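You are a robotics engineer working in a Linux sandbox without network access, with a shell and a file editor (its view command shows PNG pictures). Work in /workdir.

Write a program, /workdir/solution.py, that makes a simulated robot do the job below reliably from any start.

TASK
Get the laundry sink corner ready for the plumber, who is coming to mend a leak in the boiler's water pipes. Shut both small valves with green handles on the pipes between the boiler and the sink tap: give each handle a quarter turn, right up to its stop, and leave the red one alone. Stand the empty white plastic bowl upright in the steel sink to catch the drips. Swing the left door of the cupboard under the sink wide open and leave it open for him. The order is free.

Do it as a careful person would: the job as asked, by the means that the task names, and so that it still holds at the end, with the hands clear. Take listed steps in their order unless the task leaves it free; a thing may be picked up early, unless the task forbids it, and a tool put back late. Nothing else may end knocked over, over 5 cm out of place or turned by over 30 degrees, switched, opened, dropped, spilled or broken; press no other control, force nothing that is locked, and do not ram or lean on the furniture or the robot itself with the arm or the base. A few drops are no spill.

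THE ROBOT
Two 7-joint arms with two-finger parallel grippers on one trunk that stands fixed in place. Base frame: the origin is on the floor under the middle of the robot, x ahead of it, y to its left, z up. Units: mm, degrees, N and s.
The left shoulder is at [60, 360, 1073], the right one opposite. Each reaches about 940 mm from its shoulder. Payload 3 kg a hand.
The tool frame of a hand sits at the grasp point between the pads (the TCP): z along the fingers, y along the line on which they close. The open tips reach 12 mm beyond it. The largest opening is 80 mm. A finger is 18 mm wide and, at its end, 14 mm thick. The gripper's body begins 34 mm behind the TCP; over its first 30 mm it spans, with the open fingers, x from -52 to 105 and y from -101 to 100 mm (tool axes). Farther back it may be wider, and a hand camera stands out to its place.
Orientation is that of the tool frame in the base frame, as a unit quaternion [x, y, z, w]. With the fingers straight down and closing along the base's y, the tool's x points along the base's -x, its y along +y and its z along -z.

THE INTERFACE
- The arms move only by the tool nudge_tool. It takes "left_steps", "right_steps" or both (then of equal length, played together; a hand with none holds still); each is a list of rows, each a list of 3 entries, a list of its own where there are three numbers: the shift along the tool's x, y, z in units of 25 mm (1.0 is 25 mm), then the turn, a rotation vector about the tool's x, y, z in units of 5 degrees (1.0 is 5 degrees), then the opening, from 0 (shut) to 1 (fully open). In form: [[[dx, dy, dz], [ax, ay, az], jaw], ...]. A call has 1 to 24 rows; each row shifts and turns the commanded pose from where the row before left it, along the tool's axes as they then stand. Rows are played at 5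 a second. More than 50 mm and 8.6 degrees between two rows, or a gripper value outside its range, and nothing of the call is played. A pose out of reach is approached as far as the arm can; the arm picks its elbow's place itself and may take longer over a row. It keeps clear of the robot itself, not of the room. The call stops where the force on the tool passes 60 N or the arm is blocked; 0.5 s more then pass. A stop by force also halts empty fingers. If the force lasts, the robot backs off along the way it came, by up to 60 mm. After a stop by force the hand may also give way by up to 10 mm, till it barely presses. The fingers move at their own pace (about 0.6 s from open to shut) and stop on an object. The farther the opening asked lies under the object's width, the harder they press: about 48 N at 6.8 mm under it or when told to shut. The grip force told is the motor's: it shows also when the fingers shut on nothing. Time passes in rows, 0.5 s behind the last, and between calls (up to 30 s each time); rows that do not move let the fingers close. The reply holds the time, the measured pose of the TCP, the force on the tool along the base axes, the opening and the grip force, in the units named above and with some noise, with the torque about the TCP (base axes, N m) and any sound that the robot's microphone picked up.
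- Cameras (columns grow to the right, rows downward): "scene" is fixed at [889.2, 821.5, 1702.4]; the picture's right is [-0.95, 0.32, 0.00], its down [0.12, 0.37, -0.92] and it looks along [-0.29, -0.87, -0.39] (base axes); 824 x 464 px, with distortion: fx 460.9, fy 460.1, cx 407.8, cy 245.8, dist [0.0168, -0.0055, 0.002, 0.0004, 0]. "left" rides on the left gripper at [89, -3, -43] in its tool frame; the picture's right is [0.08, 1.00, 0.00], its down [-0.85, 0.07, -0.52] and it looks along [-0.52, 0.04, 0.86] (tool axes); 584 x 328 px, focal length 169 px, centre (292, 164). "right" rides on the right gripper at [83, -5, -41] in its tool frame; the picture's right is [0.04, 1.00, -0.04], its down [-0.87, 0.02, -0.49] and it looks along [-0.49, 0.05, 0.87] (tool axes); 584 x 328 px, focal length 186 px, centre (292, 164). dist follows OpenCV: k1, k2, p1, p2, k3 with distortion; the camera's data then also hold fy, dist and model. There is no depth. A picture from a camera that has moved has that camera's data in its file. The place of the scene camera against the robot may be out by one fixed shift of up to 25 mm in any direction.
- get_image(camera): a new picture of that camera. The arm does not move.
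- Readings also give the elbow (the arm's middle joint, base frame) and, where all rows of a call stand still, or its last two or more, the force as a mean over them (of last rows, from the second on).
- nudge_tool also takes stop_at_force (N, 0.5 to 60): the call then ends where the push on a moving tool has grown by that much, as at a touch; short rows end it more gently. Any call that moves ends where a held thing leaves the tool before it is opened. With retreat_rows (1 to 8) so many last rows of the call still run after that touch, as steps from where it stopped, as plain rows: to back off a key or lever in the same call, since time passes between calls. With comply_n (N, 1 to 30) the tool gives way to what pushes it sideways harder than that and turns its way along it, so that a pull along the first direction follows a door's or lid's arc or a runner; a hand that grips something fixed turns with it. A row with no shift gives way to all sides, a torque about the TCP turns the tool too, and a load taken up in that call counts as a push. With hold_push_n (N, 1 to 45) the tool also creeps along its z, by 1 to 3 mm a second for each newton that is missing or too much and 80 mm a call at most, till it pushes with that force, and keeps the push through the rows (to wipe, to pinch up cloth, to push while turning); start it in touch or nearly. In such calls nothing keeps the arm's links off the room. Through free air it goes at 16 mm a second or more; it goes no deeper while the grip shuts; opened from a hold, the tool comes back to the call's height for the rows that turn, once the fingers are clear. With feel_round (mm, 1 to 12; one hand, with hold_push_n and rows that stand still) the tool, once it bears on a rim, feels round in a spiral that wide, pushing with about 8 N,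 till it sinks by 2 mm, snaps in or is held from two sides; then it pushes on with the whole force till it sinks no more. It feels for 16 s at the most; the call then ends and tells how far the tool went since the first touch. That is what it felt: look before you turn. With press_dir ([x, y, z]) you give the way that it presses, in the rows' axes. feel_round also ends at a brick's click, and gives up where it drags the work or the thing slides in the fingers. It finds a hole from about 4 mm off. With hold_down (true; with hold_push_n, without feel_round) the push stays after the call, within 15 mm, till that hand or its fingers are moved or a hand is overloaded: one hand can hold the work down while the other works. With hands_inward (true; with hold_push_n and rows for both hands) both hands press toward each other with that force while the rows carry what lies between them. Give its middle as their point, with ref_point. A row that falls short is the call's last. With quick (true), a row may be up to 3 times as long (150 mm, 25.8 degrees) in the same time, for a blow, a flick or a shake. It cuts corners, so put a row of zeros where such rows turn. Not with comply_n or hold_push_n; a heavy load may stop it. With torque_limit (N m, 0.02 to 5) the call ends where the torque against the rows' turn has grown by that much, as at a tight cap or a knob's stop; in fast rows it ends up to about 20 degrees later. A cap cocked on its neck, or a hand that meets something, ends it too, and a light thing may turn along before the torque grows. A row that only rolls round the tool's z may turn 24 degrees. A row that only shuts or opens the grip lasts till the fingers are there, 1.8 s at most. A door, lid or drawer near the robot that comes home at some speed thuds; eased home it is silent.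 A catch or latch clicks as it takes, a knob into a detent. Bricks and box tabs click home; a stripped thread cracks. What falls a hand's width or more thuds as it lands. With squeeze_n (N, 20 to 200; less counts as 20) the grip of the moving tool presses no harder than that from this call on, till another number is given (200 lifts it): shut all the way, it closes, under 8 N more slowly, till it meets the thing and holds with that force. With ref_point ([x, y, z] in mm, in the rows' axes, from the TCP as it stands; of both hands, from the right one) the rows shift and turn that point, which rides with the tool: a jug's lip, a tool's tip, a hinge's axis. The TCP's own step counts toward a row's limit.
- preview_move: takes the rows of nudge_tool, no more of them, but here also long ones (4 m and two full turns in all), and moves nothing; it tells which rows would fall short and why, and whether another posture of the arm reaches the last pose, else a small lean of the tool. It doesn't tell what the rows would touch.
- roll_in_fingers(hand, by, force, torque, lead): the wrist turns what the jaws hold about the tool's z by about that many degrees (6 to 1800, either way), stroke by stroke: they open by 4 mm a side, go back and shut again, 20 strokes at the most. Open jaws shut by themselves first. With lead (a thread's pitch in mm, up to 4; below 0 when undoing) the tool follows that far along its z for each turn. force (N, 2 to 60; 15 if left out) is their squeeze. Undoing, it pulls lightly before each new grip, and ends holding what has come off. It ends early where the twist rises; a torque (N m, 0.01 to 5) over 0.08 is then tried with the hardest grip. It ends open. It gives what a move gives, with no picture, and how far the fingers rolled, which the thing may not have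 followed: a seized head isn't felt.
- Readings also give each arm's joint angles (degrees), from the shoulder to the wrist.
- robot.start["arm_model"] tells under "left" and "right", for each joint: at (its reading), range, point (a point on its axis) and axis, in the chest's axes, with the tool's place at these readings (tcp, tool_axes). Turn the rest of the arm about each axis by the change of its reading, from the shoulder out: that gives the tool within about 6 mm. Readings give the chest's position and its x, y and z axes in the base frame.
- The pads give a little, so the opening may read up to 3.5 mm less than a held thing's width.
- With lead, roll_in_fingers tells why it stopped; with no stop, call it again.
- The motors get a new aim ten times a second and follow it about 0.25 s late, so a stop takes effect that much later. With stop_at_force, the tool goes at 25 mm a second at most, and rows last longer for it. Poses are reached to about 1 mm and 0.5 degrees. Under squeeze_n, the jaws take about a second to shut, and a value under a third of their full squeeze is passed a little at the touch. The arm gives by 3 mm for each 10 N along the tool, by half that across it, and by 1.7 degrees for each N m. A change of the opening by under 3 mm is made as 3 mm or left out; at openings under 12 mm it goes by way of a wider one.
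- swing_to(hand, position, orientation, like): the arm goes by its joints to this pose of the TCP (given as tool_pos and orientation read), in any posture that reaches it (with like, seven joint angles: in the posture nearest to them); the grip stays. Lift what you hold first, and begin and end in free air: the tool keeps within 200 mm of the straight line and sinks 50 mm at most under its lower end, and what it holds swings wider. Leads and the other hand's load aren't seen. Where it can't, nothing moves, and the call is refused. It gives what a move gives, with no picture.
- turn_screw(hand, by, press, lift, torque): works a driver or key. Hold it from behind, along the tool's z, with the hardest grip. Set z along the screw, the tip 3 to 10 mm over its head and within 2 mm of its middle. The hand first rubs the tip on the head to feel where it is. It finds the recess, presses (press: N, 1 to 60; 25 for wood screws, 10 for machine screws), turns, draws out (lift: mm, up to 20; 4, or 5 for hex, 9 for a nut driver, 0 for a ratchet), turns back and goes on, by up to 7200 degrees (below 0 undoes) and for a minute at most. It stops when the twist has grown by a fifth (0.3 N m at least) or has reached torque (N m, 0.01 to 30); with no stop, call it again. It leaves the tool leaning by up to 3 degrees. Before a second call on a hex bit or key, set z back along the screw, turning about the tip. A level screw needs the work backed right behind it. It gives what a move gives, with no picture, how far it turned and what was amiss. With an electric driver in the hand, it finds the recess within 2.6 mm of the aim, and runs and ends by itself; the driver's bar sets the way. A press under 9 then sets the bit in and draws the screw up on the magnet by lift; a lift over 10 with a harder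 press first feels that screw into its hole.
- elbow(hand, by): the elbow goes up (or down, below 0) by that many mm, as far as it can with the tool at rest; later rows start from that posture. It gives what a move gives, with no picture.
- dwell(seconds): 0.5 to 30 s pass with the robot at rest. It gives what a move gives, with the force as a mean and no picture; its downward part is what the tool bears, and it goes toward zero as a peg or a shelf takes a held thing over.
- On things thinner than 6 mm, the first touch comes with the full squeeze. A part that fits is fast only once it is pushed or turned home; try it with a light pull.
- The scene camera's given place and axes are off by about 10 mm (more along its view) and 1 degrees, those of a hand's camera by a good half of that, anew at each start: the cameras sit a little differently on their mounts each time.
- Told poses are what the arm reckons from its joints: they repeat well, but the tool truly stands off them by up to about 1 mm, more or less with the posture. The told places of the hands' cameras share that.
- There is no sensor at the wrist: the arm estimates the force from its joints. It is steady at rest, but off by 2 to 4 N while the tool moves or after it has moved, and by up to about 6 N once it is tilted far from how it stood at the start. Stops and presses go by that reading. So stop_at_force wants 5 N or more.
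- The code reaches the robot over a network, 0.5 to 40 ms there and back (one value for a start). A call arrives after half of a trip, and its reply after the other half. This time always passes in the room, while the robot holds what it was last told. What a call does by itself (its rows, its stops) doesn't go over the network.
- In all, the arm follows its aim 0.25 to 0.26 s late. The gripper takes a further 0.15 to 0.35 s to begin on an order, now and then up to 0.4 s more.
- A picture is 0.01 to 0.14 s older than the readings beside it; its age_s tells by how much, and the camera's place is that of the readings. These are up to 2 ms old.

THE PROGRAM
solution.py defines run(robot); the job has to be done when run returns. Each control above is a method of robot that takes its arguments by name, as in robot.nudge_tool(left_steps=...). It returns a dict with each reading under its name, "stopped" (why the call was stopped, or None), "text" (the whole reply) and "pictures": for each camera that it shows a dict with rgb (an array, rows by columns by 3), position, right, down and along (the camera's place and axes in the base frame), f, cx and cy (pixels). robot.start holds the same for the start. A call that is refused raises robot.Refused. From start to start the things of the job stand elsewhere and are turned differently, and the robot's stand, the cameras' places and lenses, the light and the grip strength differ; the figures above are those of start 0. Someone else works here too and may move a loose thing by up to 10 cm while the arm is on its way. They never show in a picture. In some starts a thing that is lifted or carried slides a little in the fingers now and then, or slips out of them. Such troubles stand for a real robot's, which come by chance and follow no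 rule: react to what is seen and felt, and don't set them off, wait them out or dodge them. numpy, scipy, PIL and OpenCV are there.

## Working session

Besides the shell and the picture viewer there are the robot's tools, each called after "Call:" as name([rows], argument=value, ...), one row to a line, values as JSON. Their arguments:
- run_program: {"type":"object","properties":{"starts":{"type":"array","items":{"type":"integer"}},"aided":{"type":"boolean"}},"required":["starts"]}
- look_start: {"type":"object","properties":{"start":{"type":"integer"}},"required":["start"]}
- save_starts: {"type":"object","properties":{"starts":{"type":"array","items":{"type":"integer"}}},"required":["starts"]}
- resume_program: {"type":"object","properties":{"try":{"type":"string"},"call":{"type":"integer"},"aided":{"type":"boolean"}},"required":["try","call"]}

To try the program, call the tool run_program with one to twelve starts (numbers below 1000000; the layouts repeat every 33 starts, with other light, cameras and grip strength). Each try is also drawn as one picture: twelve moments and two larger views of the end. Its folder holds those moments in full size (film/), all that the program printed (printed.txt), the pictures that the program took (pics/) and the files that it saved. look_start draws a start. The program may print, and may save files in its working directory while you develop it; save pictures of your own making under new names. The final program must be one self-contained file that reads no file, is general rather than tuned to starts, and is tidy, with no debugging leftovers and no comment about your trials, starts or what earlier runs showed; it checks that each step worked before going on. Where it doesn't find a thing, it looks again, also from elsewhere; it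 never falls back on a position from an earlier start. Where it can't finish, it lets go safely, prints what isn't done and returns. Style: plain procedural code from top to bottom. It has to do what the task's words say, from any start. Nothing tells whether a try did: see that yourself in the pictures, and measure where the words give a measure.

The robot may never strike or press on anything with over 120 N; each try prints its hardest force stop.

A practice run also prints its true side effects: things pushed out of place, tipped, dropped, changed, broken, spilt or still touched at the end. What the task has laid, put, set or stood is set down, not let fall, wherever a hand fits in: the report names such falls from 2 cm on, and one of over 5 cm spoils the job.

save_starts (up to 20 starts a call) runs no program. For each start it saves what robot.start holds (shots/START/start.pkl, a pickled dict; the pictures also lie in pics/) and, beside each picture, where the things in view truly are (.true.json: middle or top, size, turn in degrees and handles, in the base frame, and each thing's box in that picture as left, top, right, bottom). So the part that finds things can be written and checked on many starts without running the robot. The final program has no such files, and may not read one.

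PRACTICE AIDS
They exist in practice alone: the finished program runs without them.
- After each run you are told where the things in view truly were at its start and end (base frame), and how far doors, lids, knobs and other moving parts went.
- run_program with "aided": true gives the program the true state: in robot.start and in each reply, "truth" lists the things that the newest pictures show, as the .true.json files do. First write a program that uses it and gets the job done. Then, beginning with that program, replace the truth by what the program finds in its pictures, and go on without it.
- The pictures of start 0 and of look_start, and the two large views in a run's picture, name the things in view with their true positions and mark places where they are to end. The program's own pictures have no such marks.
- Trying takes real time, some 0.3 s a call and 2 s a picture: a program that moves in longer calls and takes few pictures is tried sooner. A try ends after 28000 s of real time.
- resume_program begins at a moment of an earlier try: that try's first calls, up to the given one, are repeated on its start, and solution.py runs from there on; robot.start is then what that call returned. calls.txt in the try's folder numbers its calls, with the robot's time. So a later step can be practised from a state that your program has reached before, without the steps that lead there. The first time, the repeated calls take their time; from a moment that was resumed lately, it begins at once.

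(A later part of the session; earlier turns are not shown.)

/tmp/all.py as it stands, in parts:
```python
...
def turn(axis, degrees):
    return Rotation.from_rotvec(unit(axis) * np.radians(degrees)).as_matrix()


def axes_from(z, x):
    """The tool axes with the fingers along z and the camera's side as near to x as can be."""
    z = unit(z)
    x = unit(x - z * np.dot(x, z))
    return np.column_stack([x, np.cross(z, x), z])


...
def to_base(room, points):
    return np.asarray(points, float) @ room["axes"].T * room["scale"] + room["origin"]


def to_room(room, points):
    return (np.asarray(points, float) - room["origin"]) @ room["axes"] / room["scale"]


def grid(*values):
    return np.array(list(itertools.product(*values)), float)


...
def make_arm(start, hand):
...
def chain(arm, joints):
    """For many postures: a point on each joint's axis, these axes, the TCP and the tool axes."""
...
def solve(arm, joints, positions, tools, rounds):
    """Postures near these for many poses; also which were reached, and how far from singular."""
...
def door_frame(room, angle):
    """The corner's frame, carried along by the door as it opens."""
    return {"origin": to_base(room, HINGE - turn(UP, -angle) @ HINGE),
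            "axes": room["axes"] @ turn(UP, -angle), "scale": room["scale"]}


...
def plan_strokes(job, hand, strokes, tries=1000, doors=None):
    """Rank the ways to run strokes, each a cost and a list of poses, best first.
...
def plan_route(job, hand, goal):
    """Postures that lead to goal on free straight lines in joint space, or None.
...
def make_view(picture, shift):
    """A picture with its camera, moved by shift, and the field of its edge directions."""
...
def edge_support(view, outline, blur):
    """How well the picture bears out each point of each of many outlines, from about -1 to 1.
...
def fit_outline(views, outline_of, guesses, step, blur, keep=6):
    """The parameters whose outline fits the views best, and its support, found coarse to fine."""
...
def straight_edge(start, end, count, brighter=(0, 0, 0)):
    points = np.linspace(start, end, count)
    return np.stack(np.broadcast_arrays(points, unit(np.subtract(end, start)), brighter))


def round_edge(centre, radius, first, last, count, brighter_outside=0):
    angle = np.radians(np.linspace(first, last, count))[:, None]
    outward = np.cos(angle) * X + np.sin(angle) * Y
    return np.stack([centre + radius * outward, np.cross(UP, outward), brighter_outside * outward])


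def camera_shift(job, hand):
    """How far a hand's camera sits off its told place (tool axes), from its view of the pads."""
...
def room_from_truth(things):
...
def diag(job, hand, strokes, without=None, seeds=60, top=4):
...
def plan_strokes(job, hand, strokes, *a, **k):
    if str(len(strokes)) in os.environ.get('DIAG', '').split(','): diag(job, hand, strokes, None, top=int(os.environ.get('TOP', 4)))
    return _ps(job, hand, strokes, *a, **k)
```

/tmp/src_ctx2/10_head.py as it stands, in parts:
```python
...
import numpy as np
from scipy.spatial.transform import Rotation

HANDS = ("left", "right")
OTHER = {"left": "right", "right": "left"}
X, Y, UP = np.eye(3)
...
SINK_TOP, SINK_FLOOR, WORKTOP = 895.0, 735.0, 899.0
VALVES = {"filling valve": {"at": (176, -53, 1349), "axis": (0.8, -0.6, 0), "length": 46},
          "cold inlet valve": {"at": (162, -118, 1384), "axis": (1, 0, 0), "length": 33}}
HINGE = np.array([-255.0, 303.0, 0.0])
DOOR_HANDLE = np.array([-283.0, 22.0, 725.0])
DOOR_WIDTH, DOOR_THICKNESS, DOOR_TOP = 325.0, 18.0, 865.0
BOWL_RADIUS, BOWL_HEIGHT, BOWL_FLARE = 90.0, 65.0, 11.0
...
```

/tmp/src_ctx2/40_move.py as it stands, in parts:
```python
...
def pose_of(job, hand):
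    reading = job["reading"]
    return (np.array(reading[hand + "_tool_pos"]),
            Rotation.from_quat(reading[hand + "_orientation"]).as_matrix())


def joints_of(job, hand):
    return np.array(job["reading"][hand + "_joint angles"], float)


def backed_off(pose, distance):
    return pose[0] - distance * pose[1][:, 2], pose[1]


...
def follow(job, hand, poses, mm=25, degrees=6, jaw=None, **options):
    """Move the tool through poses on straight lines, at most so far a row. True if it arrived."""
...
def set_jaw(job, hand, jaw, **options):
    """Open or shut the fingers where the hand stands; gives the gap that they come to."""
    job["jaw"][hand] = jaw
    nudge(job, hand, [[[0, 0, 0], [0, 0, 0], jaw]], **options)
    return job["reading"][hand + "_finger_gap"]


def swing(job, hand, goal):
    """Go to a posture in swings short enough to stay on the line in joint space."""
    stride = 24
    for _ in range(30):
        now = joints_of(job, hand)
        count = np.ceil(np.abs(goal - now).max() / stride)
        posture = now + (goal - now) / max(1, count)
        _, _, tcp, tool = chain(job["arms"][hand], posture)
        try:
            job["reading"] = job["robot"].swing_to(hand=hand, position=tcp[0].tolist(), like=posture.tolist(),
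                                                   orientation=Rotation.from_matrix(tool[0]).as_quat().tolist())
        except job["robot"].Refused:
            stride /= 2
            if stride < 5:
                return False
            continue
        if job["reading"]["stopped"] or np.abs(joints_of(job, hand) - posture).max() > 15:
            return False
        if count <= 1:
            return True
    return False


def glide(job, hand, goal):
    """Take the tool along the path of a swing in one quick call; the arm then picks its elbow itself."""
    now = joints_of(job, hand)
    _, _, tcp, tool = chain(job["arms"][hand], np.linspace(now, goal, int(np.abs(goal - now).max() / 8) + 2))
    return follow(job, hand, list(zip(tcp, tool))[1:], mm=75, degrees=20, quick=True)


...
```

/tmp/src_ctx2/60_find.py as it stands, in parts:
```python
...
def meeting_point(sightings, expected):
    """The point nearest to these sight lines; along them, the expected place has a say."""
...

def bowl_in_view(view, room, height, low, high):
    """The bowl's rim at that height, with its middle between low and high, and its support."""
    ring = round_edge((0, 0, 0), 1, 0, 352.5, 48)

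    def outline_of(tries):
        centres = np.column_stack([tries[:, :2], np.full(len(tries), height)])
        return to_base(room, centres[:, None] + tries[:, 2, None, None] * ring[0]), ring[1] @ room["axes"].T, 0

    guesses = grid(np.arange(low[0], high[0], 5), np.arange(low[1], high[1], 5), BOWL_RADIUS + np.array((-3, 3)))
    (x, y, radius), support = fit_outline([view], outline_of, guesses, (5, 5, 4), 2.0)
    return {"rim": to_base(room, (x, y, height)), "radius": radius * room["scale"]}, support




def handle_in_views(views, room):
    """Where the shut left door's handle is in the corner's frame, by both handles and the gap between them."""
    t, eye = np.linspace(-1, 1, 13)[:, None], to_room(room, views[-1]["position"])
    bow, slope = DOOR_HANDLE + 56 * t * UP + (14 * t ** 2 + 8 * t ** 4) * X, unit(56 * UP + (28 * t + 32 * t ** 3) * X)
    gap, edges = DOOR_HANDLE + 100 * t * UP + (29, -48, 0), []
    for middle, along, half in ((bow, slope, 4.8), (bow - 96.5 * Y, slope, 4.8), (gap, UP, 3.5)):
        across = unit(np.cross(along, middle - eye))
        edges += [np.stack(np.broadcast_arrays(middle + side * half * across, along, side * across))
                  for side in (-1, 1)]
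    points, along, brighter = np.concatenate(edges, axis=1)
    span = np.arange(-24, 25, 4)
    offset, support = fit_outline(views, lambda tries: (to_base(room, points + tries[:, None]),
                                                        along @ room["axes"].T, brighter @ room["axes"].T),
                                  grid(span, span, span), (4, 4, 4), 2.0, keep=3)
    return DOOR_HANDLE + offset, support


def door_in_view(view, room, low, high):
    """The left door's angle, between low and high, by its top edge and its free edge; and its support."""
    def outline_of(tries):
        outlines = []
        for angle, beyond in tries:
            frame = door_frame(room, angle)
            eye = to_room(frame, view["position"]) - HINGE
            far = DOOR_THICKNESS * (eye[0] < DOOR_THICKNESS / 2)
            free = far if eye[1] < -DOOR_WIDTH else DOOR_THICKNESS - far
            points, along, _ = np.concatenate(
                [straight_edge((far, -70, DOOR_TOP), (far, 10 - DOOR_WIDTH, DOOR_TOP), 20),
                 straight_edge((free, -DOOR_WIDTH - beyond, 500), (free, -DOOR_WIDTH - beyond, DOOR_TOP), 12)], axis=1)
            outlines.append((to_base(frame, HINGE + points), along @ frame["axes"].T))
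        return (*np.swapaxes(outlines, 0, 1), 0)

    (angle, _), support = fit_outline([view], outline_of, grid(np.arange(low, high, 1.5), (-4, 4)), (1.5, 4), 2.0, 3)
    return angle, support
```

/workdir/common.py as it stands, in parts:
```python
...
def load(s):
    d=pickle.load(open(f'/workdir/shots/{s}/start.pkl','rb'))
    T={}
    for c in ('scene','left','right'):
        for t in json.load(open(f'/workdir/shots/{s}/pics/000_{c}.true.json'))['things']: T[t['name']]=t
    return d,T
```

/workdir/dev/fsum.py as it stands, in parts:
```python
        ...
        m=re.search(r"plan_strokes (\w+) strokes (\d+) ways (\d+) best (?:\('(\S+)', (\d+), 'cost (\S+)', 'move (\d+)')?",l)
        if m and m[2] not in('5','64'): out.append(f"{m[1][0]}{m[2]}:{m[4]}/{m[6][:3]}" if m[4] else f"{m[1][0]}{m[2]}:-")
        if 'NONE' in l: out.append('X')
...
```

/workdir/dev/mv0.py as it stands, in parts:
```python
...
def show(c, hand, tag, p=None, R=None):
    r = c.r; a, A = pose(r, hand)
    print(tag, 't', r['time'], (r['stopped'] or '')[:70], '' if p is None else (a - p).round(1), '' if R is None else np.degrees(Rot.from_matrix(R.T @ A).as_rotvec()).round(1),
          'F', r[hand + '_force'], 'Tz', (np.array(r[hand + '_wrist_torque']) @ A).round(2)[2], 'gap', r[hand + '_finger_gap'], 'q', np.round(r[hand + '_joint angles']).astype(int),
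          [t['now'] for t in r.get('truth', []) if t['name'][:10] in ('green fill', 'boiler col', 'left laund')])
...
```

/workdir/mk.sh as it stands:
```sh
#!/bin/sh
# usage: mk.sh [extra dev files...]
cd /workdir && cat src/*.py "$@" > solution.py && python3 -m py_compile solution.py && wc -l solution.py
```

```bash
cd /workdir && python3 - <<'EOF'
s=open('src/60_find.py').read()
a=s.index('def bowl_in_view'); b=s.index('def handle_in_views'); c=s.index('def door_in_view')
bowl='''def bowl_in_view(view, room, rim, leeway):
    """The upright bowl, by its rim at that height and within leeway of that place; or None."""
    ring, (x, y, height) = round_edge((0, 0, 0), 1, 0, 352.5, 48), to_room(room, rim)

    def outline_of(tries):
        centres = np.column_stack([tries[:, :2], np.full(len(tries), height)])
        return to_base(room, centres[:, None] + tries[:, 2, None, None] * ring[0]), ring[1] @ room["axes"].T, 0

    span = np.arange(-leeway, leeway + 1, 5)
    guesses = grid(x + span, y + span, BOWL_RADIUS + np.array((-3, 3)))
    (x, y, radius), support = fit_outline([view], outline_of, guesses, (5, 5, 4), 2.0)
    return {"rim": to_base(room, (x, y, height)), "radius": radius * room["scale"]} if support > 0.42 else None


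'''
handle=s[b:c].replace('    return DOOR_HANDLE + offset, support','    return to_base(room, DOOR_HANDLE + offset) if support > 0.35 else None').replace(
 '''"""Where the shut left door's handle is in the corner's frame, by both handles and the gap between them."""''',
 '''"""Where the shut left door's handle is, by both handles and the gap between them; or None."""''')
door='''def door_outline(view, room, angle):
    """The left door's top edge and free edge, each on the side that stands out from this view."""
    frame = door_frame(room, angle)
    eye = to_room(frame, view["position"]) - HINGE
    top = DOOR_THICKNESS * (eye[0] < DOOR_THICKNESS / 2)
    free = top if eye[1] < -DOOR_WIDTH else DOOR_THICKNESS - top
    points, along, _ = np.hstack([straight_edge((top, -70, DOOR_TOP), (top, 10 - DOOR_WIDTH, DOOR_TOP), 20),
                                  straight_edge((free, -DOOR_WIDTH, 500), (free, -DOOR_WIDTH, DOOR_TOP), 12)])
    return to_base(frame, HINGE + points), along @ frame["axes"].T, np.zeros_like(along)


def door_in_views(views, room):
    """The left door's angle if it is seen to stand well out from the cupboard's front, else None."""
    angles, support = np.arange(28, 108, 0.5), 0
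    for view in views:
        outlines = np.swapaxes([door_outline(view, room, angle) for angle in angles], 0, 1)
        support = support + maximum_filter1d(edge_support(view, outlines, 1.0).mean(1), 9) / len(views)
    return angles[support > 0.9 * support.max()].mean() if support.max() > 0.22 else None
'''
open('src/60_find.py','w').write(s[:a]+bowl+handle+door)
s=open('src/10_head.py').read()
s=s.replace('from scipy.spatial','from scipy.ndimage import maximum_filter1d\nfrom scipy.spatial')
open('src/10_head.py','w').write(s)
s=open('src/40_move.py').read()
s=s[:s.index('def glide')]+'''def glide(job, hand, route):
    """Take the tool along a route in quick rows; the arm then picks its elbow itself."""
    postures = [np.linspace(start, end, int(np.abs(end - start).max() / 9) + 2)[1:]
                for start, end in zip([joints_of(job, hand)] + route, route)]
    _, _, tcp, tool = chain(job["arms"][hand], np.vstack(postures))
    return follow(job, hand, zip(tcp, tool), mm=75, degrees=20, quick=True)


def begin_stroke(job, hand, ways, hurry=False):
    """Bring the arm to the start of the best of these ways that it can get to; gives its stroke's number."""
    for _, number, posture in ways[:10]:
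        route = plan_route(job, hand, posture)
        if route and (glide(job, hand, route) if hurry else all(swing(job, hand, goal) for goal in route)):
            return number
    return None


def begin_with_best_hand(job, strokes, tries=1000, doors=None):
    """Bring the hand that suits these strokes best to the start of one; gives the hand and the number."""
    ways = {hand: plan_strokes(job, hand, strokes, tries, doors) for hand in HANDS}
    for hand in sorted((hand for hand in HANDS if ways[hand]), key=lambda hand: ways[hand][0][0]):
        number = begin_stroke(job, hand, ways[hand])
        if number is not None:
            return hand, number
    return None, None


def park(job):
    """Put each hand high in front of its own shoulder, its camera facing the cupboard."""
    for hand in HANDS:
        shoulder = job["arms"][hand]["shoulder"]
        rest = shoulder + (250, np.sign(shoulder[1]) * 50, 300)
        if np.linalg.norm(pose_of(job, hand)[0] - rest) > 20:
            facing = axes_from(-UP, rest - to_base(job["room"], HINGE))
            strokes = [(abs(aside) / 100, [(rest, turn(UP, aside) @ facing)]) for aside in (-30, 0, 30)]
            begin_stroke(job, hand, plan_strokes(job, hand, strokes))


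'''
s=s.replace('''def swing(job''','''def roll(job, hand, angle, **options):
    position, axes = pose_of(job, hand)
    return follow(job, hand, [(position, axes @ turn(UP, angle))], **options)


def let_go(job, hand, jaw, distance):
    """Open the fingers, then draw back along them."""
    set_jaw(job, hand, jaw)
    follow(job, hand, [backed_off(pose_of(job, hand), distance)])


def swing(job''')
open('src/40_move.py','w').write(s)
s=open('src/10_head.py').read().replace('HANDS = ("left", "right")','HANDS = ("right", "left")')
open('src/10_head.py','w').write(s)
EOF
cat > src/70_task.py <<'EOF'


# ---------------------------------------------------------------- the corner and the valves

def look(job, hand):
    picture = job["robot"].get_image(camera=hand)["pictures"][hand]
    return make_view(picture, pose_of(job, hand)[1] @ job["shift"][hand])


def find_corner(job):
    """The corner's frame, or None. Unless the sink is plain to see, the hands turn till two views agree."""
    origins = []
    for hand, swivel in itertools.product(HANDS, (0, -15, -30, 80)):
        if swivel:
            roll(job, hand, -swivel, degrees=16)
        room, support = sink_in_view(look(job, hand))
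        if support > 0.35 or any(np.linalg.norm(room["origin"] - origin) < 25 for origin in origins):
            return room
        origins.append(room["origin"])
    return None


def anchor(job, landmark, measured):
    """Shift the corner's frame so that a point of the furniture lies where it was measured."""
    job["room"]["origin"] = job["room"]["origin"] + measured - to_base(job["room"], landmark)


def valve_strokes(job, hand, valve):
    """Ways to pinch a valve's wing and roll it; the tool may lean a little off the valve's axis."""
    centre, axis = to_base(job["room"], valve["at"]), job["room"]["axes"] @ valve["axis"]
    towards, strokes = np.cross(axis, centre - job["arms"][hand]["shoulder"]), []
    for lean, dip, side in grid((0, 7, 14), (0, -8), (1, -1)):
        axes = turn(np.cross(UP, axis), dip) @ turn(towards, lean) @ axes_from(axis, side * UP)
        poses = [backed_off((centre, axes), distance) for distance in (100, 0)]
        poses += [(centre, axes @ turn(UP, angle)) for angle in (50, 100)]
        strokes.append((lean / 40 - dip / 30, poses + [backed_off(poses[-1], 80)]))
    return strokes


def turn_valve(job, hand, valve):
    """From in front of a valve: measure it, pinch it and turn it shut. True if its stop was felt."""
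    room, axes, sightings = job["room"], pose_of(job, hand)[1], []
    centre = expected = to_base(room, valve["at"])
    for distance in (18, 2):
        sighting = sight_valve(look(job, hand), room, valve, centre)
        sightings += [sighting] if sighting else []
        if not sightings:
            return False
        centre, turned = meeting_point(sightings, expected), min(sightings[0][2], 80)
        if not follow(job, hand, [backed_off((centre, axes @ turn(UP, turned)), distance)], mm=30, jaw=0.4):
            return False
    if not 7 < set_jaw(job, hand, 0, squeeze_n=20) < 22:
        return False
    anchor(job, valve["at"], centre)
    if not roll(job, hand, 82 - turned, degrees=21, squeeze_n=200):
        return False
    roll(job, hand, 38, degrees=2.5, torque_limit=0.4)
    return "torque" in (job["reading"]["stopped"] or "")


def shut_valve(job, valve, hurry):
    """True once the valve has met its stop and its wing is seen to lie across the pipe."""
    hand = "right"
    for attempt in range(4):
        hurry = hurry and not attempt
        ways = plan_strokes(job, hand, valve_strokes(job, hand, valve), 500 if hurry else 4000)
        if begin_stroke(job, hand, ways, hurry) is not None:
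            front, at_stop = pose_of(job, hand)[0], turn_valve(job, hand, valve)
            let_go(job, hand, 0.4, min(80, np.linalg.norm(pose_of(job, hand)[0] - front)))
            sighting = sight_valve(look(job, hand), job["room"], valve, to_base(job["room"], valve["at"]))
            if sighting and sighting[2] == 90 and at_stop:
                return True
            if sighting:
                continue
        if not hurry:
            park(job)
            job["room"] = find_corner(job) or job["room"]
    return False


# ---------------------------------------------------------------- the bowl

def find_bowl(job):
    """Look at one stretch of the worktop after another, and into the sink; gives the bowl or None."""
    for place in ((-170, 560, WORKTOP), (-40, 60, SINK_FLOOR), (-170, 800, WORKTOP), (-200, 330, WORKTOP)):
        rim = to_base(job["room"], place + BOWL_HEIGHT * UP)
        strokes = [(tilt / 100, [backed_off((rim, turn(UP, bearing) @ turn(Y, 180 - tilt) @ turn(UP, spin)), 220)])
                   for bearing, tilt, spin in grid(range(0, 360, 45), (10, 30), range(0, 360, 90))]
        hand, _ = begin_with_best_hand(job, strokes)
        bowl = hand and bowl_in_view(look(job, hand), job["room"], rim, 200)
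        park(job)
        if bowl:
            return bowl
    return None


def rim_grasp(bowl, bearing, side, lean):
    """The pose that pinches the bowl's wall; lean tips the tool outwards, for more reach."""
    outward = turn(UP, bearing) @ X
    along_rim = np.cross(UP, outward)
    down_wall = turn(along_rim, BOWL_FLARE) @ -UP
    return (bowl["rim"] + (bowl["radius"] - 4) * outward + 17 * down_wall,
            axes_from(turn(along_rim, lean) @ down_wall, side * along_rim))


def carry_stroke(job, goal, bearing, twist, side, lean):
    """A way to take the bowl by its rim and carry it low, in front of the bottles, till its foot is at goal."""
    room, bowl = job["room"], job["bowl"]
    x, y, top = to_room(room, bowl["rim"])
    lane = [(-180, y), (-180, max(goal[1], 280))] if top > SINK_TOP else [(x, y), (x, y)]
    rims = [(*place, top + 22) for place in ((x, y), *lane, goal[:2])] + [goal + BOWL_HEIGHT * UP]
    grasp = rim_grasp(bowl, bearing + twist, side, lean)
    poses = [backed_off(grasp, 90), grasp]
    poses += [rim_grasp({**bowl, "rim": rim}, bearing + share * twist, side, share * lean)
              for rim, share in zip(to_base(room, rims), (1, 1, 0.4, 0, 0))]
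    return lean / 40 + abs(twist) / 300, poses + [(poses[-1][0] + 130 * UP, poses[-1][1])]


def pick_bowl(job, hand, goal, style):
    """From above its rim: measure the bowl anew and pinch it. Gives the poses that follow, or None."""
    for distance in (50, 0):
        before = job["bowl"]["rim"]
        job["bowl"] = bowl_in_view(look(job, hand), job["room"], before, 120)
        if not job["bowl"] or np.linalg.norm(job["bowl"]["rim"] - before) > 25:
            return None
        _, poses = carry_stroke(job, goal, *style)
        if not follow(job, hand, [backed_off(poses[1], distance)], jaw=0.6, stop_at_force=10):
            return None
    set_jaw(job, hand, 0, squeeze_n=200)
    return poses[2:] if holds_bowl(job, hand) else None


def holds_bowl(job, hand):
    return 1 < job["reading"][hand + "_finger_gap"] < 14


def carry_bowl(job, goal):
    """Carry the bowl to goal. True if it was set down and is seen there; None if no hand can do it."""
    styles = grid(range(0, 360, 15), (-50, -25, 0, 25, 50), (1, -1), (0, 20))
    hand, number = begin_with_best_hand(job, [carry_stroke(job, goal, *style) for style in styles], 6000)
    if not hand:
        return None
    hover, poses = pose_of(job, hand), pick_bowl(job, hand, goal, styles[number])
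    if not poses:
        let_go(job, hand, 0.6, np.linalg.norm(pose_of(job, hand)[0] - hover[0]))
        return False
    lifted, *across, (down, axes), _ = poses
    carried = (follow(job, hand, [lifted], mm=10) and holds_bowl(job, hand)
               and follow(job, hand, across, mm=20, degrees=4) and holds_bowl(job, hand))
    touched = carried and not follow(job, hand, [(down - 25 * UP, axes)], mm=10, stop_at_force=6)
    position, axes = pose_of(job, hand)
    set_down = touched and holds_bowl(job, hand) and abs(position[2] - down[2]) < 30
    set_jaw(job, hand, 0.5)
    follow(job, hand, [(position + 130 * UP, axes)])
    job["bowl"] = bowl_in_view(look(job, hand), job["room"], to_base(job["room"], goal + BOWL_HEIGHT * UP), 70)
    return bool(set_down and job["bowl"])


def stand_bowl_in_sink(job):
    """Where no one hand reaches both the bowl and the sink, the bowl is first set down nearer."""
    for _ in range(7):
        park(job)
        job["bowl"] = job["bowl"] or find_bowl(job)
        if not job["bowl"]:
            return False
        in_sink = carry_bowl(job, (0, 0, SINK_FLOOR))
        if in_sink:
            return True
        if in_sink is None and to_room(job["room"], job["bowl"]["rim"])[2] > SINK_TOP:
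            carry_bowl(job, (-175, 470, WORKTOP))
    return False


# ---------------------------------------------------------------- the door

def on_door(room, angle, position, axes):
    frame = door_frame(room, angle)
    return to_base(frame, position), frame["axes"] @ axes


def round_hinge(room, position):
    """How far round the hinge a point lies from the cupboard's front."""
    x, y, _ = to_room(room, position) - HINGE
    return np.degrees(np.arctan2(-x, -y))


def pull_strokes(room, angles):
    """Ways to pinch the handle and pull; once the catch has let go, the hand may turn on the bar."""
    strokes, shares = [], np.clip((np.array(angles) - 5) / (angles[-1] - 5), 0, 1)
    for yaw, tilt in ((0, 0), (-15, 0), (-15, -12), (-18, -25), (-18, -33)):
        for pitch, rise, swivel, side in grid((20, 30, 40, 50), (0, 12), (0, 15), (1, -1)):
            poses = [on_door(room, angle, DOOR_HANDLE + 6 * UP, turn(X, tilt) @ turn(UP, yaw + share * swivel)
                             @ turn(Y, min(55, pitch + share * rise)) @ axes_from(X, side * UP))
                     for angle, share in zip(angles, shares)]
            poses[0], poses[-1] = backed_off(poses[0], 50), backed_off(poses[-1], 30)
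            strokes.append((-tilt / 40 + (rise + swivel - yaw) / 150, poses))
    return strokes


def pull_door(job):
    """Pull the shut door off its catch by the handle, till fingers fit in behind its top edge."""
    room, angles, views = job["room"], [0, 0, 5, 13, 21, 21], []
    hand, number = begin_with_best_hand(job, pull_strokes(room, angles), 8000, angles)
    if not hand:
        return
    for distance in (25, 0):
        views.append(look(job, hand))
        handle = handle_in_views(views, room)
        if handle is None:
            break
        anchor(job, DOOR_HANDLE, handle)
        _, poses = pull_strokes(room, angles)[number]
        if not follow(job, hand, [backed_off(poses[1], distance)], jaw=0.45, stop_at_force=12):
            break
    else:
        if 6 < set_jaw(job, hand, 0, squeeze_n=20) < 24:
            follow(job, hand, poses[2:-1], mm=6, degrees=2, squeeze_n=200)
            if job["reading"][hand + "_finger_gap"] > 5:
                job["door"] = round_hinge(room, pose_of(job, hand)[0]) - round_hinge(room, handle)
    let_go(job, hand, 0.45, 30)


def push_strokes(room, angles):
    """Ways to dip the shut fingers behind the door's top edge and push it round."""
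    strokes = []
    for radius, lean, spin, lag in grid((230, 265, 300), (0, 10, 20), range(0, 360, 45), (0, 0.5, 1)):
        poses = []
        for angle in angles:
            share = (angle - angles[0]) / (angles[-1] - angles[0])
            axes = turn(Y, 180 - lean * (1 - share * lag)) @ turn(UP, spin - lag * (angle - angles[0]))
            behind = DOOR_THICKNESS + np.abs(axes[0]) @ (9, 14, 0) + 8 * (share == 0)
            poses.append(on_door(room, angle, HINGE + (behind, -radius, DOOR_TOP - 7), axes))
        poses[0], poses[-1] = backed_off(poses[0], 60), backed_off(poses[-1], 60)
        strokes.append(((300 - radius) / 200, poses))
    return strokes


def push_door(job, first):
    """Swing the door wide open from behind, beginning at that angle."""
    room, angles = job["room"], [first, *np.linspace(first, 100, 8), 100]
    strokes = push_strokes(room, angles)
    for hand in HANDS:
        set_jaw(job, hand, 0)
    hand, number = begin_with_best_hand(job, strokes, 4000, angles)
    if not hand:
        return
    _, (above, dipped, *arc, _) = strokes[number]
    if not follow(job, hand, [dipped], stop_at_force=12):
        follow(job, hand, [above])
        job["door"] -= 2
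        return
    follow(job, hand, arc, mm=15, degrees=3, stop_at_force=25)
    job["door"] = 100 - round_hinge(room, arc[-1][0]) + round_hinge(room, pose_of(job, hand)[0])
    follow(job, hand, [backed_off(pose_of(job, hand), 60)])


def open_door(job):
    """True once the door is seen to stand wide open, with both hands away from it."""
    for attempt in range(7):
        park(job)
        seen = door_in_views([look(job, hand) for hand in HANDS], job["room"])
        if seen and seen > 85:
            return True
        if attempt == 6:
            return False
        if seen:
            job["door"] = seen
            push_door(job, seen - 6)
        elif job["door"] > 16:
            push_door(job, min(job["door"], 22))
        else:
            pull_door(job)


# ---------------------------------------------------------------- the job

def run(robot):
    cv2.setNumThreads(1)
    job = {"robot": robot, "reading": robot.start, "random": np.random.default_rng(0),
           "arms": {hand: make_arm(robot.start, hand) for hand in HANDS}, "jaw": dict.fromkeys(HANDS, 1.0),
           "room": None, "bowl": None, "door": 0.0}
    job["shift"] = {hand: camera_shift(job, hand)[0] for hand in HANDS}
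    job["room"] = find_corner(job)
    if not job["room"]:
        print("Not done: the valves, the bowl and the door, as the sink was not found.")
        return
    for number, (name, valve) in enumerate(VALVES.items()):
        if not shut_valve(job, valve, hurry=number == 0):
            print(f"Not done: the green {name} is not shut.")
    if not stand_bowl_in_sink(job):
        print("Not done: the bowl does not stand in the sink.")
    if not open_door(job):
        print("Not done: the left cupboard door is not wide open.")
EOF
cat > dev/trace.py <<'EOF'


# ---- development only: trace of all calls into a file
import json as _json, time as _time
_LOG = []; _REC = []; _T = {}; _S = [0]
def _log(*a): _LOG.append(' '.join(str(x) for x in a))
def _state(r):
    for t in r.get('truth', []): _T[t['name']] = t
    return [t['now'] if 'now' in t else (np.int32(t['centre']).tolist(), t['tilt']) for t in r.get('truth', []) if t['name'][:10] in ('green fill', 'boiler col', 'left laund', 'white plas')] or ''
class _Traced:
    def __init__(self, robot): self._r = robot; self.start = robot.start; self.Refused = robot.Refused; self.n = 0; _state(robot.start)
    def __getattr__(self, name):
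        def call(**kw):
            hand = kw.get('hand') or kw.get('camera') or ('left' if 'left_steps' in kw else 'right')
            self.n += 1
            try: r = getattr(self._r, name)(**kw)
            except self.Refused as e:
                self.n -= 1; _log(self.n, name, hand, '!REFUSED', str(e)[:200], np.round(kw.get('like', 0))); raise
            _REC.append((self.n, name, kw, {k: v for k, v in r.items() if k != 'pictures'})); st = _state(r)
            if name == 'get_image':
                _log(self.n, 'image', hand, st); return r
            q = np.array(r[hand + '_joint angles']); ax = Rotation.from_quat(r[hand + '_orientation']).as_matrix()
            extra = ''
            if name == 'swing_to':
                dq = np.abs(q - kw['like']).max(); extra = 'dq %.0f' % dq + (' !!POSTURE' if dq > 15 else '')
            if name == 'nudge_tool':
                extra = '%d rows %s' % (len(kw[hand + '_steps']), {k: v for k, v in kw.items() if 'steps' not in k})
                first = r['text'].split('\n')[0]
                if 'short' in r['text'] or 'reach' in r['text']: extra += ' !!SHORT ' + first[:260]
            for k in r:
                if 'sound' in k or 'heard' in k: extra += ' SOUND %s' % (r[k],)
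            stop = r['stopped'] or ''
            stop = stop and ('STOP ' + stop[11:17] + ' ' + stop.split('): ')[-1][:30] if 'torque grew' in stop or kw.get('stop_at_force') == 6 and 'changed by' in stop else '!!STOP ' + stop[:130])
            _log(self.n, name[:5], hand, 't', r['time'], 'q', np.round(q).astype(int), 'F', np.int32(r[hand + '_force']), 'Tz %.2f' % (np.array(r[hand + '_wrist_torque']) @ ax[:, 2]),
                 'gap', r[hand + '_finger_gap'], extra, st, stop)
            return r
        return call
def _wrap(name, show):
    f = globals()[name]
    def g(*a, **k):
        t = _time.process_time(); out = f(*a, **k); dt = _time.process_time() - t
        try: txt = show(a, out)
        except Exception as e: txt = 'sup %.2f' % _S[0]
        if txt: _log('  >', name, txt, 'cpu %.2f' % dt)
        return out
    globals()[name] = g
_J = {}
def _err(p, q): return np.round((np.array(p) - q) @ _J['job']['room']['axes'], 1)
_wrap('plan_strokes', lambda a, o: '%s strokes %d ways %d best %s' % (a[1], len(a[2]), len(o), o and ('%.2f' % o[0][0], int(o[0][1]), 'cost %.2f' % a[2][o[0][1]][0], 'move %.0f' % np.abs(o[0][2] - joints_of(a[0], a[1])).max(), o[0][2].round().astype(int).tolist())))
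_wrap('plan_route', lambda a, o: len(o) if o else '!!NONE')
_wrap('fit_outline', lambda a, o: _S.__setitem__(0, o[1]))
_wrap('camera_shift', lambda a, o: _J.__setitem__('job', a[0]))
_wrap('sink_in_view', lambda a, o: 'sup %.2f err %s' % (o[1], np.round((to_base(o[0], (0, 0, 735)) - _T['sink']['top']) @ o[0]['axes'])))
_wrap('sight_valve', lambda a, o: 'turned %d' % o[2] if o else '!!NOT SEEN')
_wrap('meeting_point', lambda a, o: 'err %s' % min((_err(o, _T[n]['handles'][0]) for n in _T if 'valve' in n), key=np.linalg.norm))
_wrap('bowl_in_view', lambda a, o: 'sup %.2f ' % _S[0] + ('err %s r %.1f' % (_err(o['rim'], [*_T['white plastic bowl']['centre'][:2], _T['white plastic bowl']['foot_top_z'][1]]), o['radius'] / a[1]['scale']) if o else '!!NO BOWL %.2f' % _S[0]))
_wrap('handle_in_views', lambda a, o: 'sup %.2f ' % _S[0] + ('err %s' % _err(o, _T['left laundry sink door']['handles'][0]) if o is not None else '!!NO HANDLE'))
_wrap('door_in_views', lambda a, o: 'seen %s felt %.1f' % (o and round(o, 1), _J['job']['door']))
_wrap('look', lambda a, o: _J.setdefault('rooms', []).append(a[0]['room'] and {k: np.array(v).tolist() for k, v in a[0]['room'].items()}))
_run = run
def run(robot):
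    try: _run(_Traced(robot))
    finally:
        open('trace.txt', 'w').write('\n'.join(_LOG) + '\n')
        if not hasattr(robot, 'fake'):
            _json.dump(({k: v for k, v in robot.start.items() if k != 'pictures'}, _REC), open('rec.txt', 'w'), default=str)
            _json.dump({h: v.tolist() for h, v in _J['job']['shift'].items()}, open('shift.txt', 'w')); _json.dump(_J['rooms'], open('rooms.txt', 'w'))
        for l in [l for l in _LOG if '!!' in l][:4]: print(l[:8], l[l.index('!!'):][:160])
EOF
cat > dev/fake.py <<'EOF'
import os; os.environ['OPENBLAS_NUM_THREADS']='1'
import sys,glob,time; sys.path[:0]=['/workdir']
from common import load
over='''
def look(job,hand): return None
def sink_in_view(view): return room_from_truth(F.start['truth']),1
def sight_valve(view,room,valve,centre): return (centre-100*X,X,90*(valve['length'] in F.shut))
def bowl_in_view(view,room,rim,leeway):
    b=[t for t in F.start['truth'] if 'bowl' in t['name']][0]
    return dict(rim=np.array([*b['centre'][:2], b['foot_top_z'][1]]) if leeway==200 else rim, radius=np.mean(b['size'][:2]) / 2)
def handle_in_views(views,room): return to_base(room,DOOR_HANDLE)
def door_in_views(views,room): return _J['job']['door'] if _J['job']['door']>28 else None
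_tv=turn_valve
def turn_valve(job,hand,valve):
    r=_tv(job,hand,valve); F.shut.append(valve['length']); return r
'''
src=''.join(open(f).read() for f in sorted(glob.glob('/workdir/src/*.py')))+open('/workdir/dev/truth_over.py').read().split('def find_corner')[0]+over+open('/workdir/dev/trace.py').read()+open('/workdir/dev/diag.py').read()
open('/tmp/all.py','w').write(src); exec(compile(src,'/tmp/all.py','exec'))
class Fake:
    fake=True
    class Refused(Exception): pass
    def __init__(s,n):
        s.start,T=load(n); s.start['truth']=list(T.values()); s.r=dict(s.start); s.r.pop('truth'); s.r['text']=''; s.shut=[]
        s.arm={h:make_arm(s.start,h) for h in HANDS}; s.cpu=time.process_time()
    def set(s,h,q,dt,stopped=None):
        _,_,p,R=chain(s.arm[h],q); s.r=dict(s.r); c=time.process_time()
        s.r.update({'stopped':stopped,h+'_joint angles':list(q),h+'_tool_pos':list(p[0]),h+'_orientation':Rotation.from_matrix(R[0]).as_quat(),'time':round(s.r['time']+dt+2*(c-s.cpu),1)}); s.cpu=c
        return s.r
    def swing_to(s,hand,position,orientation,like): return s.set(hand,np.array(like),0.9+np.abs(np.array(like)-s.r[hand+'_joint angles']).max()/55)
    def get_image(s,camera): return s.r
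    def nudge_tool(s,**kw):
        h='left' if 'left_steps' in kw else 'right'; q=np.array([s.r[h+'_joint angles']]); p,R=pose_of({'reading':s.r},h); t=0.5; c=time.process_time()
        rows=kw[h+'_steps']; stop=None
        if kw.get('torque_limit'): rows=rows[:8]; stop='stopped in row 8 (x): the torque grew'
        if kw.get('stop_at_force')==6: rows=rows[:-2]; stop='stopped in row 8 (x): changed by'
        for d,w,j in rows:
            p=p+R@d*25; R=R@Rotation.from_rotvec(np.radians(w)*5).as_matrix(); q0=q; q=solve(s.arm[h],q,p[None],R[None],4)[0]; t+=max(0.2,np.abs(q-q0)[0,:6].max()/38)
        s.r[h+'_finger_gap']=max(80*j,12); s.cpu+=time.process_time()-c
        return s.set(h,q[0],t,stop)
os.chdir('/tmp')
for n in (map(int,sys.argv[1].split(',')) if sys.argv[1]!='all' else range(33)):
    _LOG.clear(); print('== start',n); F=Fake(n); run(F)
    for l in _LOG:
        if len(sys.argv)>2 and (sys.argv[2]=='v' or sys.argv[2] in l): print(l[:170])
    open(f'/tmp/fake{n}.txt','w').write('\n'.join(_LOG))
EOF
sed -i "s/not in('5','64')/not in('3','64')/" dev/fsum.py
(python3 dev/fake.py $(seq -s, 0 2 32) > /tmp/f0.txt 2>&1 & python3 dev/fake.py $(seq -s, 1 2 32) > /tmp/f1.txt 2>&1; wait); cat /tmp/f0.txt /tmp/f1.txt | grep -v '^==' -B1 | head -40; python3 dev/fsum.py
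```

```text
== start 18
Not done: the green cold inlet valve is not shut.
--
== start 31
Not done: the green cold inlet valve is not shut.
0 r12:0.53/0.1 r12:0.69/0.0 r480:0.26/0.0 l480:- r160:0.71/0.1 l160:0.58/0.1 r216:1.72/0.3 l216:0.36/0.0 t1 9.6
1 r12:0.49/0.1 r12:0.90/0.0 r480:0.29/0.0 l480:- r160:0.90/0.4 l160:1.03/0.4 r216:1.62/0.3 l216:0.37/0.0 t1 9.6
2 r12:0.55/0.1 r12:0.61/0.0 r480:- l480:- r480:- l480:0.72/0.5 r480:0.25/0.0 l480:- r160:0.34/0.1 l160:0.55/0.1 r216:0.93/0.3 l216:0.36/0.0 t1 9.4
3 r12:0.51/0.1 r12:0.73/0.0 r480:0.82/0.5 l480:- r160:0.77/0.4 l160:0.59/0.1 r216:2.59/0.3 l216:0.33/0.0 t1 9.6
4 r12:0.50/0.1 r12:0.90/0.0 r480:0.52/0.0 l480:- r160:1.01/0.4 l160:1.04/0.4 r216:1.58/0.3 l216:0.50/0.0 t1 9.5
5 r12:0.71/0.3 r12:0.89/0.0 r480:- l480:0.19/0.0 r160:0.33/0.0 l160:0.30/0.0 r216:0.23/0.0 l216:- t1 9.6
6 r12:0.52/0.1 r12:0.70/0.0 r480:0.22/0.0 l480:- r160:1.05/0.7 l160:0.89/0.1 r216:- l216:0.48/0.0 t1 9.5
7 r12:0.52/0.1 r12:0.69/0.0 r480:0.25/0.0 l480:- r160:0.58/0.1 l160:0.68/0.1 r216:1.46/0.3 l216:0.33/0.0 t1 9.5
8 r12:0.50/0.1 r12:0.92/0.0 r480:0.27/0.0 l480:- r160:0.84/0.4 l160:0.62/0.1 r216:1.58/0.3 l216:0.32/0.0 t1 9.5
9 r12:1.22/0.6 r12:0.76/0.0 r480:- l480:0.34/0.0 r160:0.32/0.0 l160:0.30/0.0 r216:0.27/0.0 l216:1.64/0.3 t1 10.0
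10 r12:0.54/0.1 r12:1.36/0.1 r480:0.23/0.0 l480:- r160:0.93/0.1 l160:2.94/0.7 r216:1.18/0.3 l216:0.58/0.1 t1 13.1
11 r12:0.52/0.1 r12:1.18/0.1 r480:0.21/0.0 l480:- r160:0.65/0.1 l160:- r216:1.37/0.3 l216:- t1 12.9
12 r12:0.66/0.1 r12:0.90/0.0 r480:0.82/0.5 l480:0.20/0.0 r160:0.34/0.0 l160:0.30/0.0 r216:0.24/0.0 l216:1.59/0.3 t1 9.6
13 r12:1.36/0.6 r12:0.78/0.0 r480:0.83/0.5 l480:0.30/0.0 r160:0.32/0.0 l160:0.30/0.0 r216:0.24/0.0 l216:1.34/0.3 t1 10.0
14 r12:0.49/0.1 r12:0.80/0.0 r480:0.27/0.0 l480:- r160:0.69/0.1 l160:0.88/0.1 r216:1.32/0.3 l216:0.32/0.0 t1 9.5
15 r12:0.51/0.1 r12:1.16/0.1 r480:0.30/0.0 l480:- r160:1.08/0.1 l160:- r216:1.63/0.3 l216:- t1 12.0
16 r12:0.54/0.1 r12:0.64/0.0 r480:0.25/0.0 l480:- r160:0.37/0.1 l160:0.82/0.1 r216:1.04/0.3 l216:0.26/0.0 t1 9.5
17 r12:0.49/0.1 r12:0.91/0.0 r480:0.68/0.0 l480:- r160:0.96/0.4 l160:0.69/0.1 r216:1.78/0.3 l216:0.41/0.0 t1 9.5
18 r12:0.47/0.1 r12:- r12:- r12:- r12:- r480:0.31/0.0 l480:- r160:1.33/0.8 l160:1.71/0.7 r216:1.29/0.3 l216:0.35/0.0 t1 9.5
19 r12:0.48/0.1 r12:0.92/0.0 r480:0.27/0.0 l480:- r160:0.70/0.1 l160:0.62/0.1 r216:1.19/0.3 l216:0.33/0.0 t1 9.5
20 r12:0.54/0.1 r12:1.10/0.1 r480:0.24/0.0 l480:- r160:0.79/0.1 l160:- r216:2.47/0.1 l216:- t1 12.9
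21 r12:0.51/0.1 r12:0.87/0.0 r480:0.28/0.0 l480:- r160:0.82/0.1 l160:0.87/0.1 r216:1.59/0.3 l216:0.29/0.0 t1 9.7
22 r12:0.50/0.1 r12:0.90/0.0 r480:0.31/0.0 l480:- r160:0.65/0.1 l160:0.65/0.1 r216:1.40/0.3 l216:0.40/0.0 t1 9.5
23 r12:0.49/0.1 r12:0.99/0.0 r480:0.22/0.0 l480:- r160:0.36/0.0 l160:0.49/0.1 r216:0.85/0.3 l216:0.29/0.0 t1 9.4
24 r12:0.51/0.1 r12:0.77/0.0 r480:0.28/0.0 l480:- r160:1.18/0.7 l160:1.12/0.4 r216:- l216:0.39/0.0 t1 9.6
25 r12:0.52/0.1 r12:1.11/0.0 r480:0.77/0.5 l480:0.19/0.0 r160:0.39/0.0 l160:0.63/0.1 r216:0.38/0.0 l216:1.69/0.3 t1 9.5
26 r12:0.54/0.1 r12:1.31/0.1 r480:0.23/0.0 l480:- r160:1.45/0.7 l160:- r216:2.81/0.3 l216:- t1 12.9
27 r12:0.40/0.1 r12:0.68/0.0 r480:0.27/0.0 l480:- r160:0.39/0.1 l160:0.51/0.1 r216:0.82/0.1 l216:0.27/0.0 t1 11.4
28 r12:0.52/0.1 r12:0.71/0.0 r480:0.28/0.0 l480:- r160:0.79/0.4 l160:0.58/0.1 r216:2.12/0.3 l216:0.30/0.0 t1 9.5
29 r12:0.63/0.3 r12:0.77/0.0 r480:- l480:0.20/0.0 r160:0.34/0.0 l160:0.29/0.0 r216:0.25/0.0 l216:- t1 9.4
30 r12:0.52/0.1 r12:0.75/0.0 r480:0.25/0.0 l480:- r160:0.59/0.1 l160:0.62/0.1 r216:1.29/0.3 l216:0.47/0.0 t1 9.6
31 r12:0.44/0.1 r12:- r12:- r12:- r12:- r480:0.33/0.0 l480:- r160:1.95/1.1 l160:2.26/0.9 r216:1.57/0.3 l216:0.38/0.0 t1 9.4
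32 r12:0.53/0.1 r12:0.66/0.0 r480:0.24/0.0 l480:- r160:0.67/0.1 l160:0.58/0.1 r216:1.50/0.3 l216:0.29/0.0 t1 9.4
```

```bash
cd /workdir && ./mk.sh dev/trace.py && cat > tr.sh <<'EOF'
#!/bin/sh
# compact trace
grep -v "plan_route [0-9]" $1/trace.txt | awk '/ swing | image /&&!/!!|STOP/{next} /strokes (3|64) /{next} {print}' | sed -E 's/ +/ /g; s/\[ /[/g; s/stop_at_force/saf/; s/, /,/g; s/ rows \{\}/r/; s/nudge //; s/plan_strokes //; s/ cpu 0\.[0-2].//; '"s/'//g" | cut -c1-${2:-190}
EOF
DIAG=12 TOP=4 python3 dev/fake.py 18,31 2>&1 | awk '/==/{n=0} {n++} n<=11' | cut -c1-220
```

```text
1001 solution.py
== start 18
 diag right reached 803 of 6000
   stroke 10 slack/free/clear [1.48 3.36 1.46] at [0 0 4] q [  17  -19  -17  144 -120   81  -52] ball [  4   3   0   4 -55  62] gap 51 thing 24 [-290. -460. 2075.]
   stroke 8 slack/free/clear [1.56 2.24 1.68] at [3 0 2] q [ 116   36 -130  140  -98   42  -49] ball [  0 -84 -52  23] gap 25 thing 31 [ 204.   10. 1416.]
   stroke 6 slack/free/clear [1.37 1.98 1.08] at [3 1 1] q [  60  -25  -52  140 -120   98  -60] ball [  0 -84 -52  23] gap 32 thing 31 [ 204.   10. 1416.]
   stroke 4 slack/free/clear [1.87 3.02 1.03] at [0 3 2] q [  35  -20  -30  137 -107   85  -61] ball [  0 -84 -52  23] gap 15 thing 31 [ 204.   10. 1416.]
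 diag right reached 208 of 6000
   stroke 3 slack/free/clear [ 0.19  1.85 -0.03] at [1 1 1] q [ -28  -39   -1  148 -156   30 -204] ball [  0 -84 -52  23] gap -0 thing 33 [ 119. -241. 1352.]
   stroke 2 slack/free/clear [ 0.29  1.93 -0.08] at [1 1 3] q [ -13  -40  -14  150 -152   34  -35] ball [ 98   0 -60  22] gap -1 thing 33 [ 119. -241. 1352.]
   stroke 0 slack/free/clear [ 0.74  1.47 -0.13] at [1 1 1] q [ -17  -40  -13  145 -141   22  -45] ball [  0  84 -52  23] gap -2 thing 33 [ 119. -241. 1352.]
   stroke 1 slack/free/clear [ 0.41  1.98 -0.13] at [3 4 1] q [  77   89 -120  149  134   37  -66] ball [  0 -84 -52  23] gap -2 thing 33 [ 119. -241. 1352.]
== start 31
 diag right reached 791 of 6000
   stroke 8 slack/free/clear [1.57 2.57 1.69] at [0 1 2] q [ -46  -30   35  143 -104   50  -50] ball [  0 -84 -52  23] gap 25 thing 31 [ 204.   11. 1417.]
   stroke 6 slack/free/clear [1.18 2.26 1.23] at [3 1 3] q [  56  -28  -50  143 -122   99  -61] ball [  0  84 -52  23] gap 30 thing 28 [ 159.  -78. 1178.]
   stroke 10 slack/free/clear [1.41 3.03 1.65] at [0 0 3] q [ -21  -22   15  146 -117   70  -47] ball [  0  84 -52  23] gap 25 thing 28 [ 159.  -78. 1178.]
   stroke 4 slack/free/clear [1.79 2.83 1.03] at [0 0 2] q [-38 -24  32 138 -96  61 -57] ball [  0 -84 -52  23] gap 15 thing 31 [ 204.   11. 1417.]
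 diag right reached 178 of 6000
   stroke 3 slack/free/clear [ 0.    1.8  -0.02] at [1 1 1] q [ -30  -41   -1  149 -160   28 -200] ball [  0 -84 -52  23] gap -0 thing 33 [ 120. -242. 1352.]
   stroke 2 slack/free/clear [ 0.17  1.92 -0.08] at [1 1 3] q [ -11  -43  -18  150 -155   33  -36] ball [ 98   0 -60  22] gap -1 thing 33 [ 120. -242. 1352.]
   stroke 0 slack/free/clear [ 0.6   1.44 -0.13] at [1 1 1] q [ -18  -42  -14  145 -144   20  -44] ball [  0  84 -52  23] gap -2 thing 33 [ 120. -242. 1352.]
   stroke 1 slack/free/clear [ 0.51  1.91 -0.13] at [3 4 1] q [-104  -89   59  150  134   40  -68] ball [  0 -84 -52  23] gap -2 thing 33 [ 120. -242. 1352.]
```

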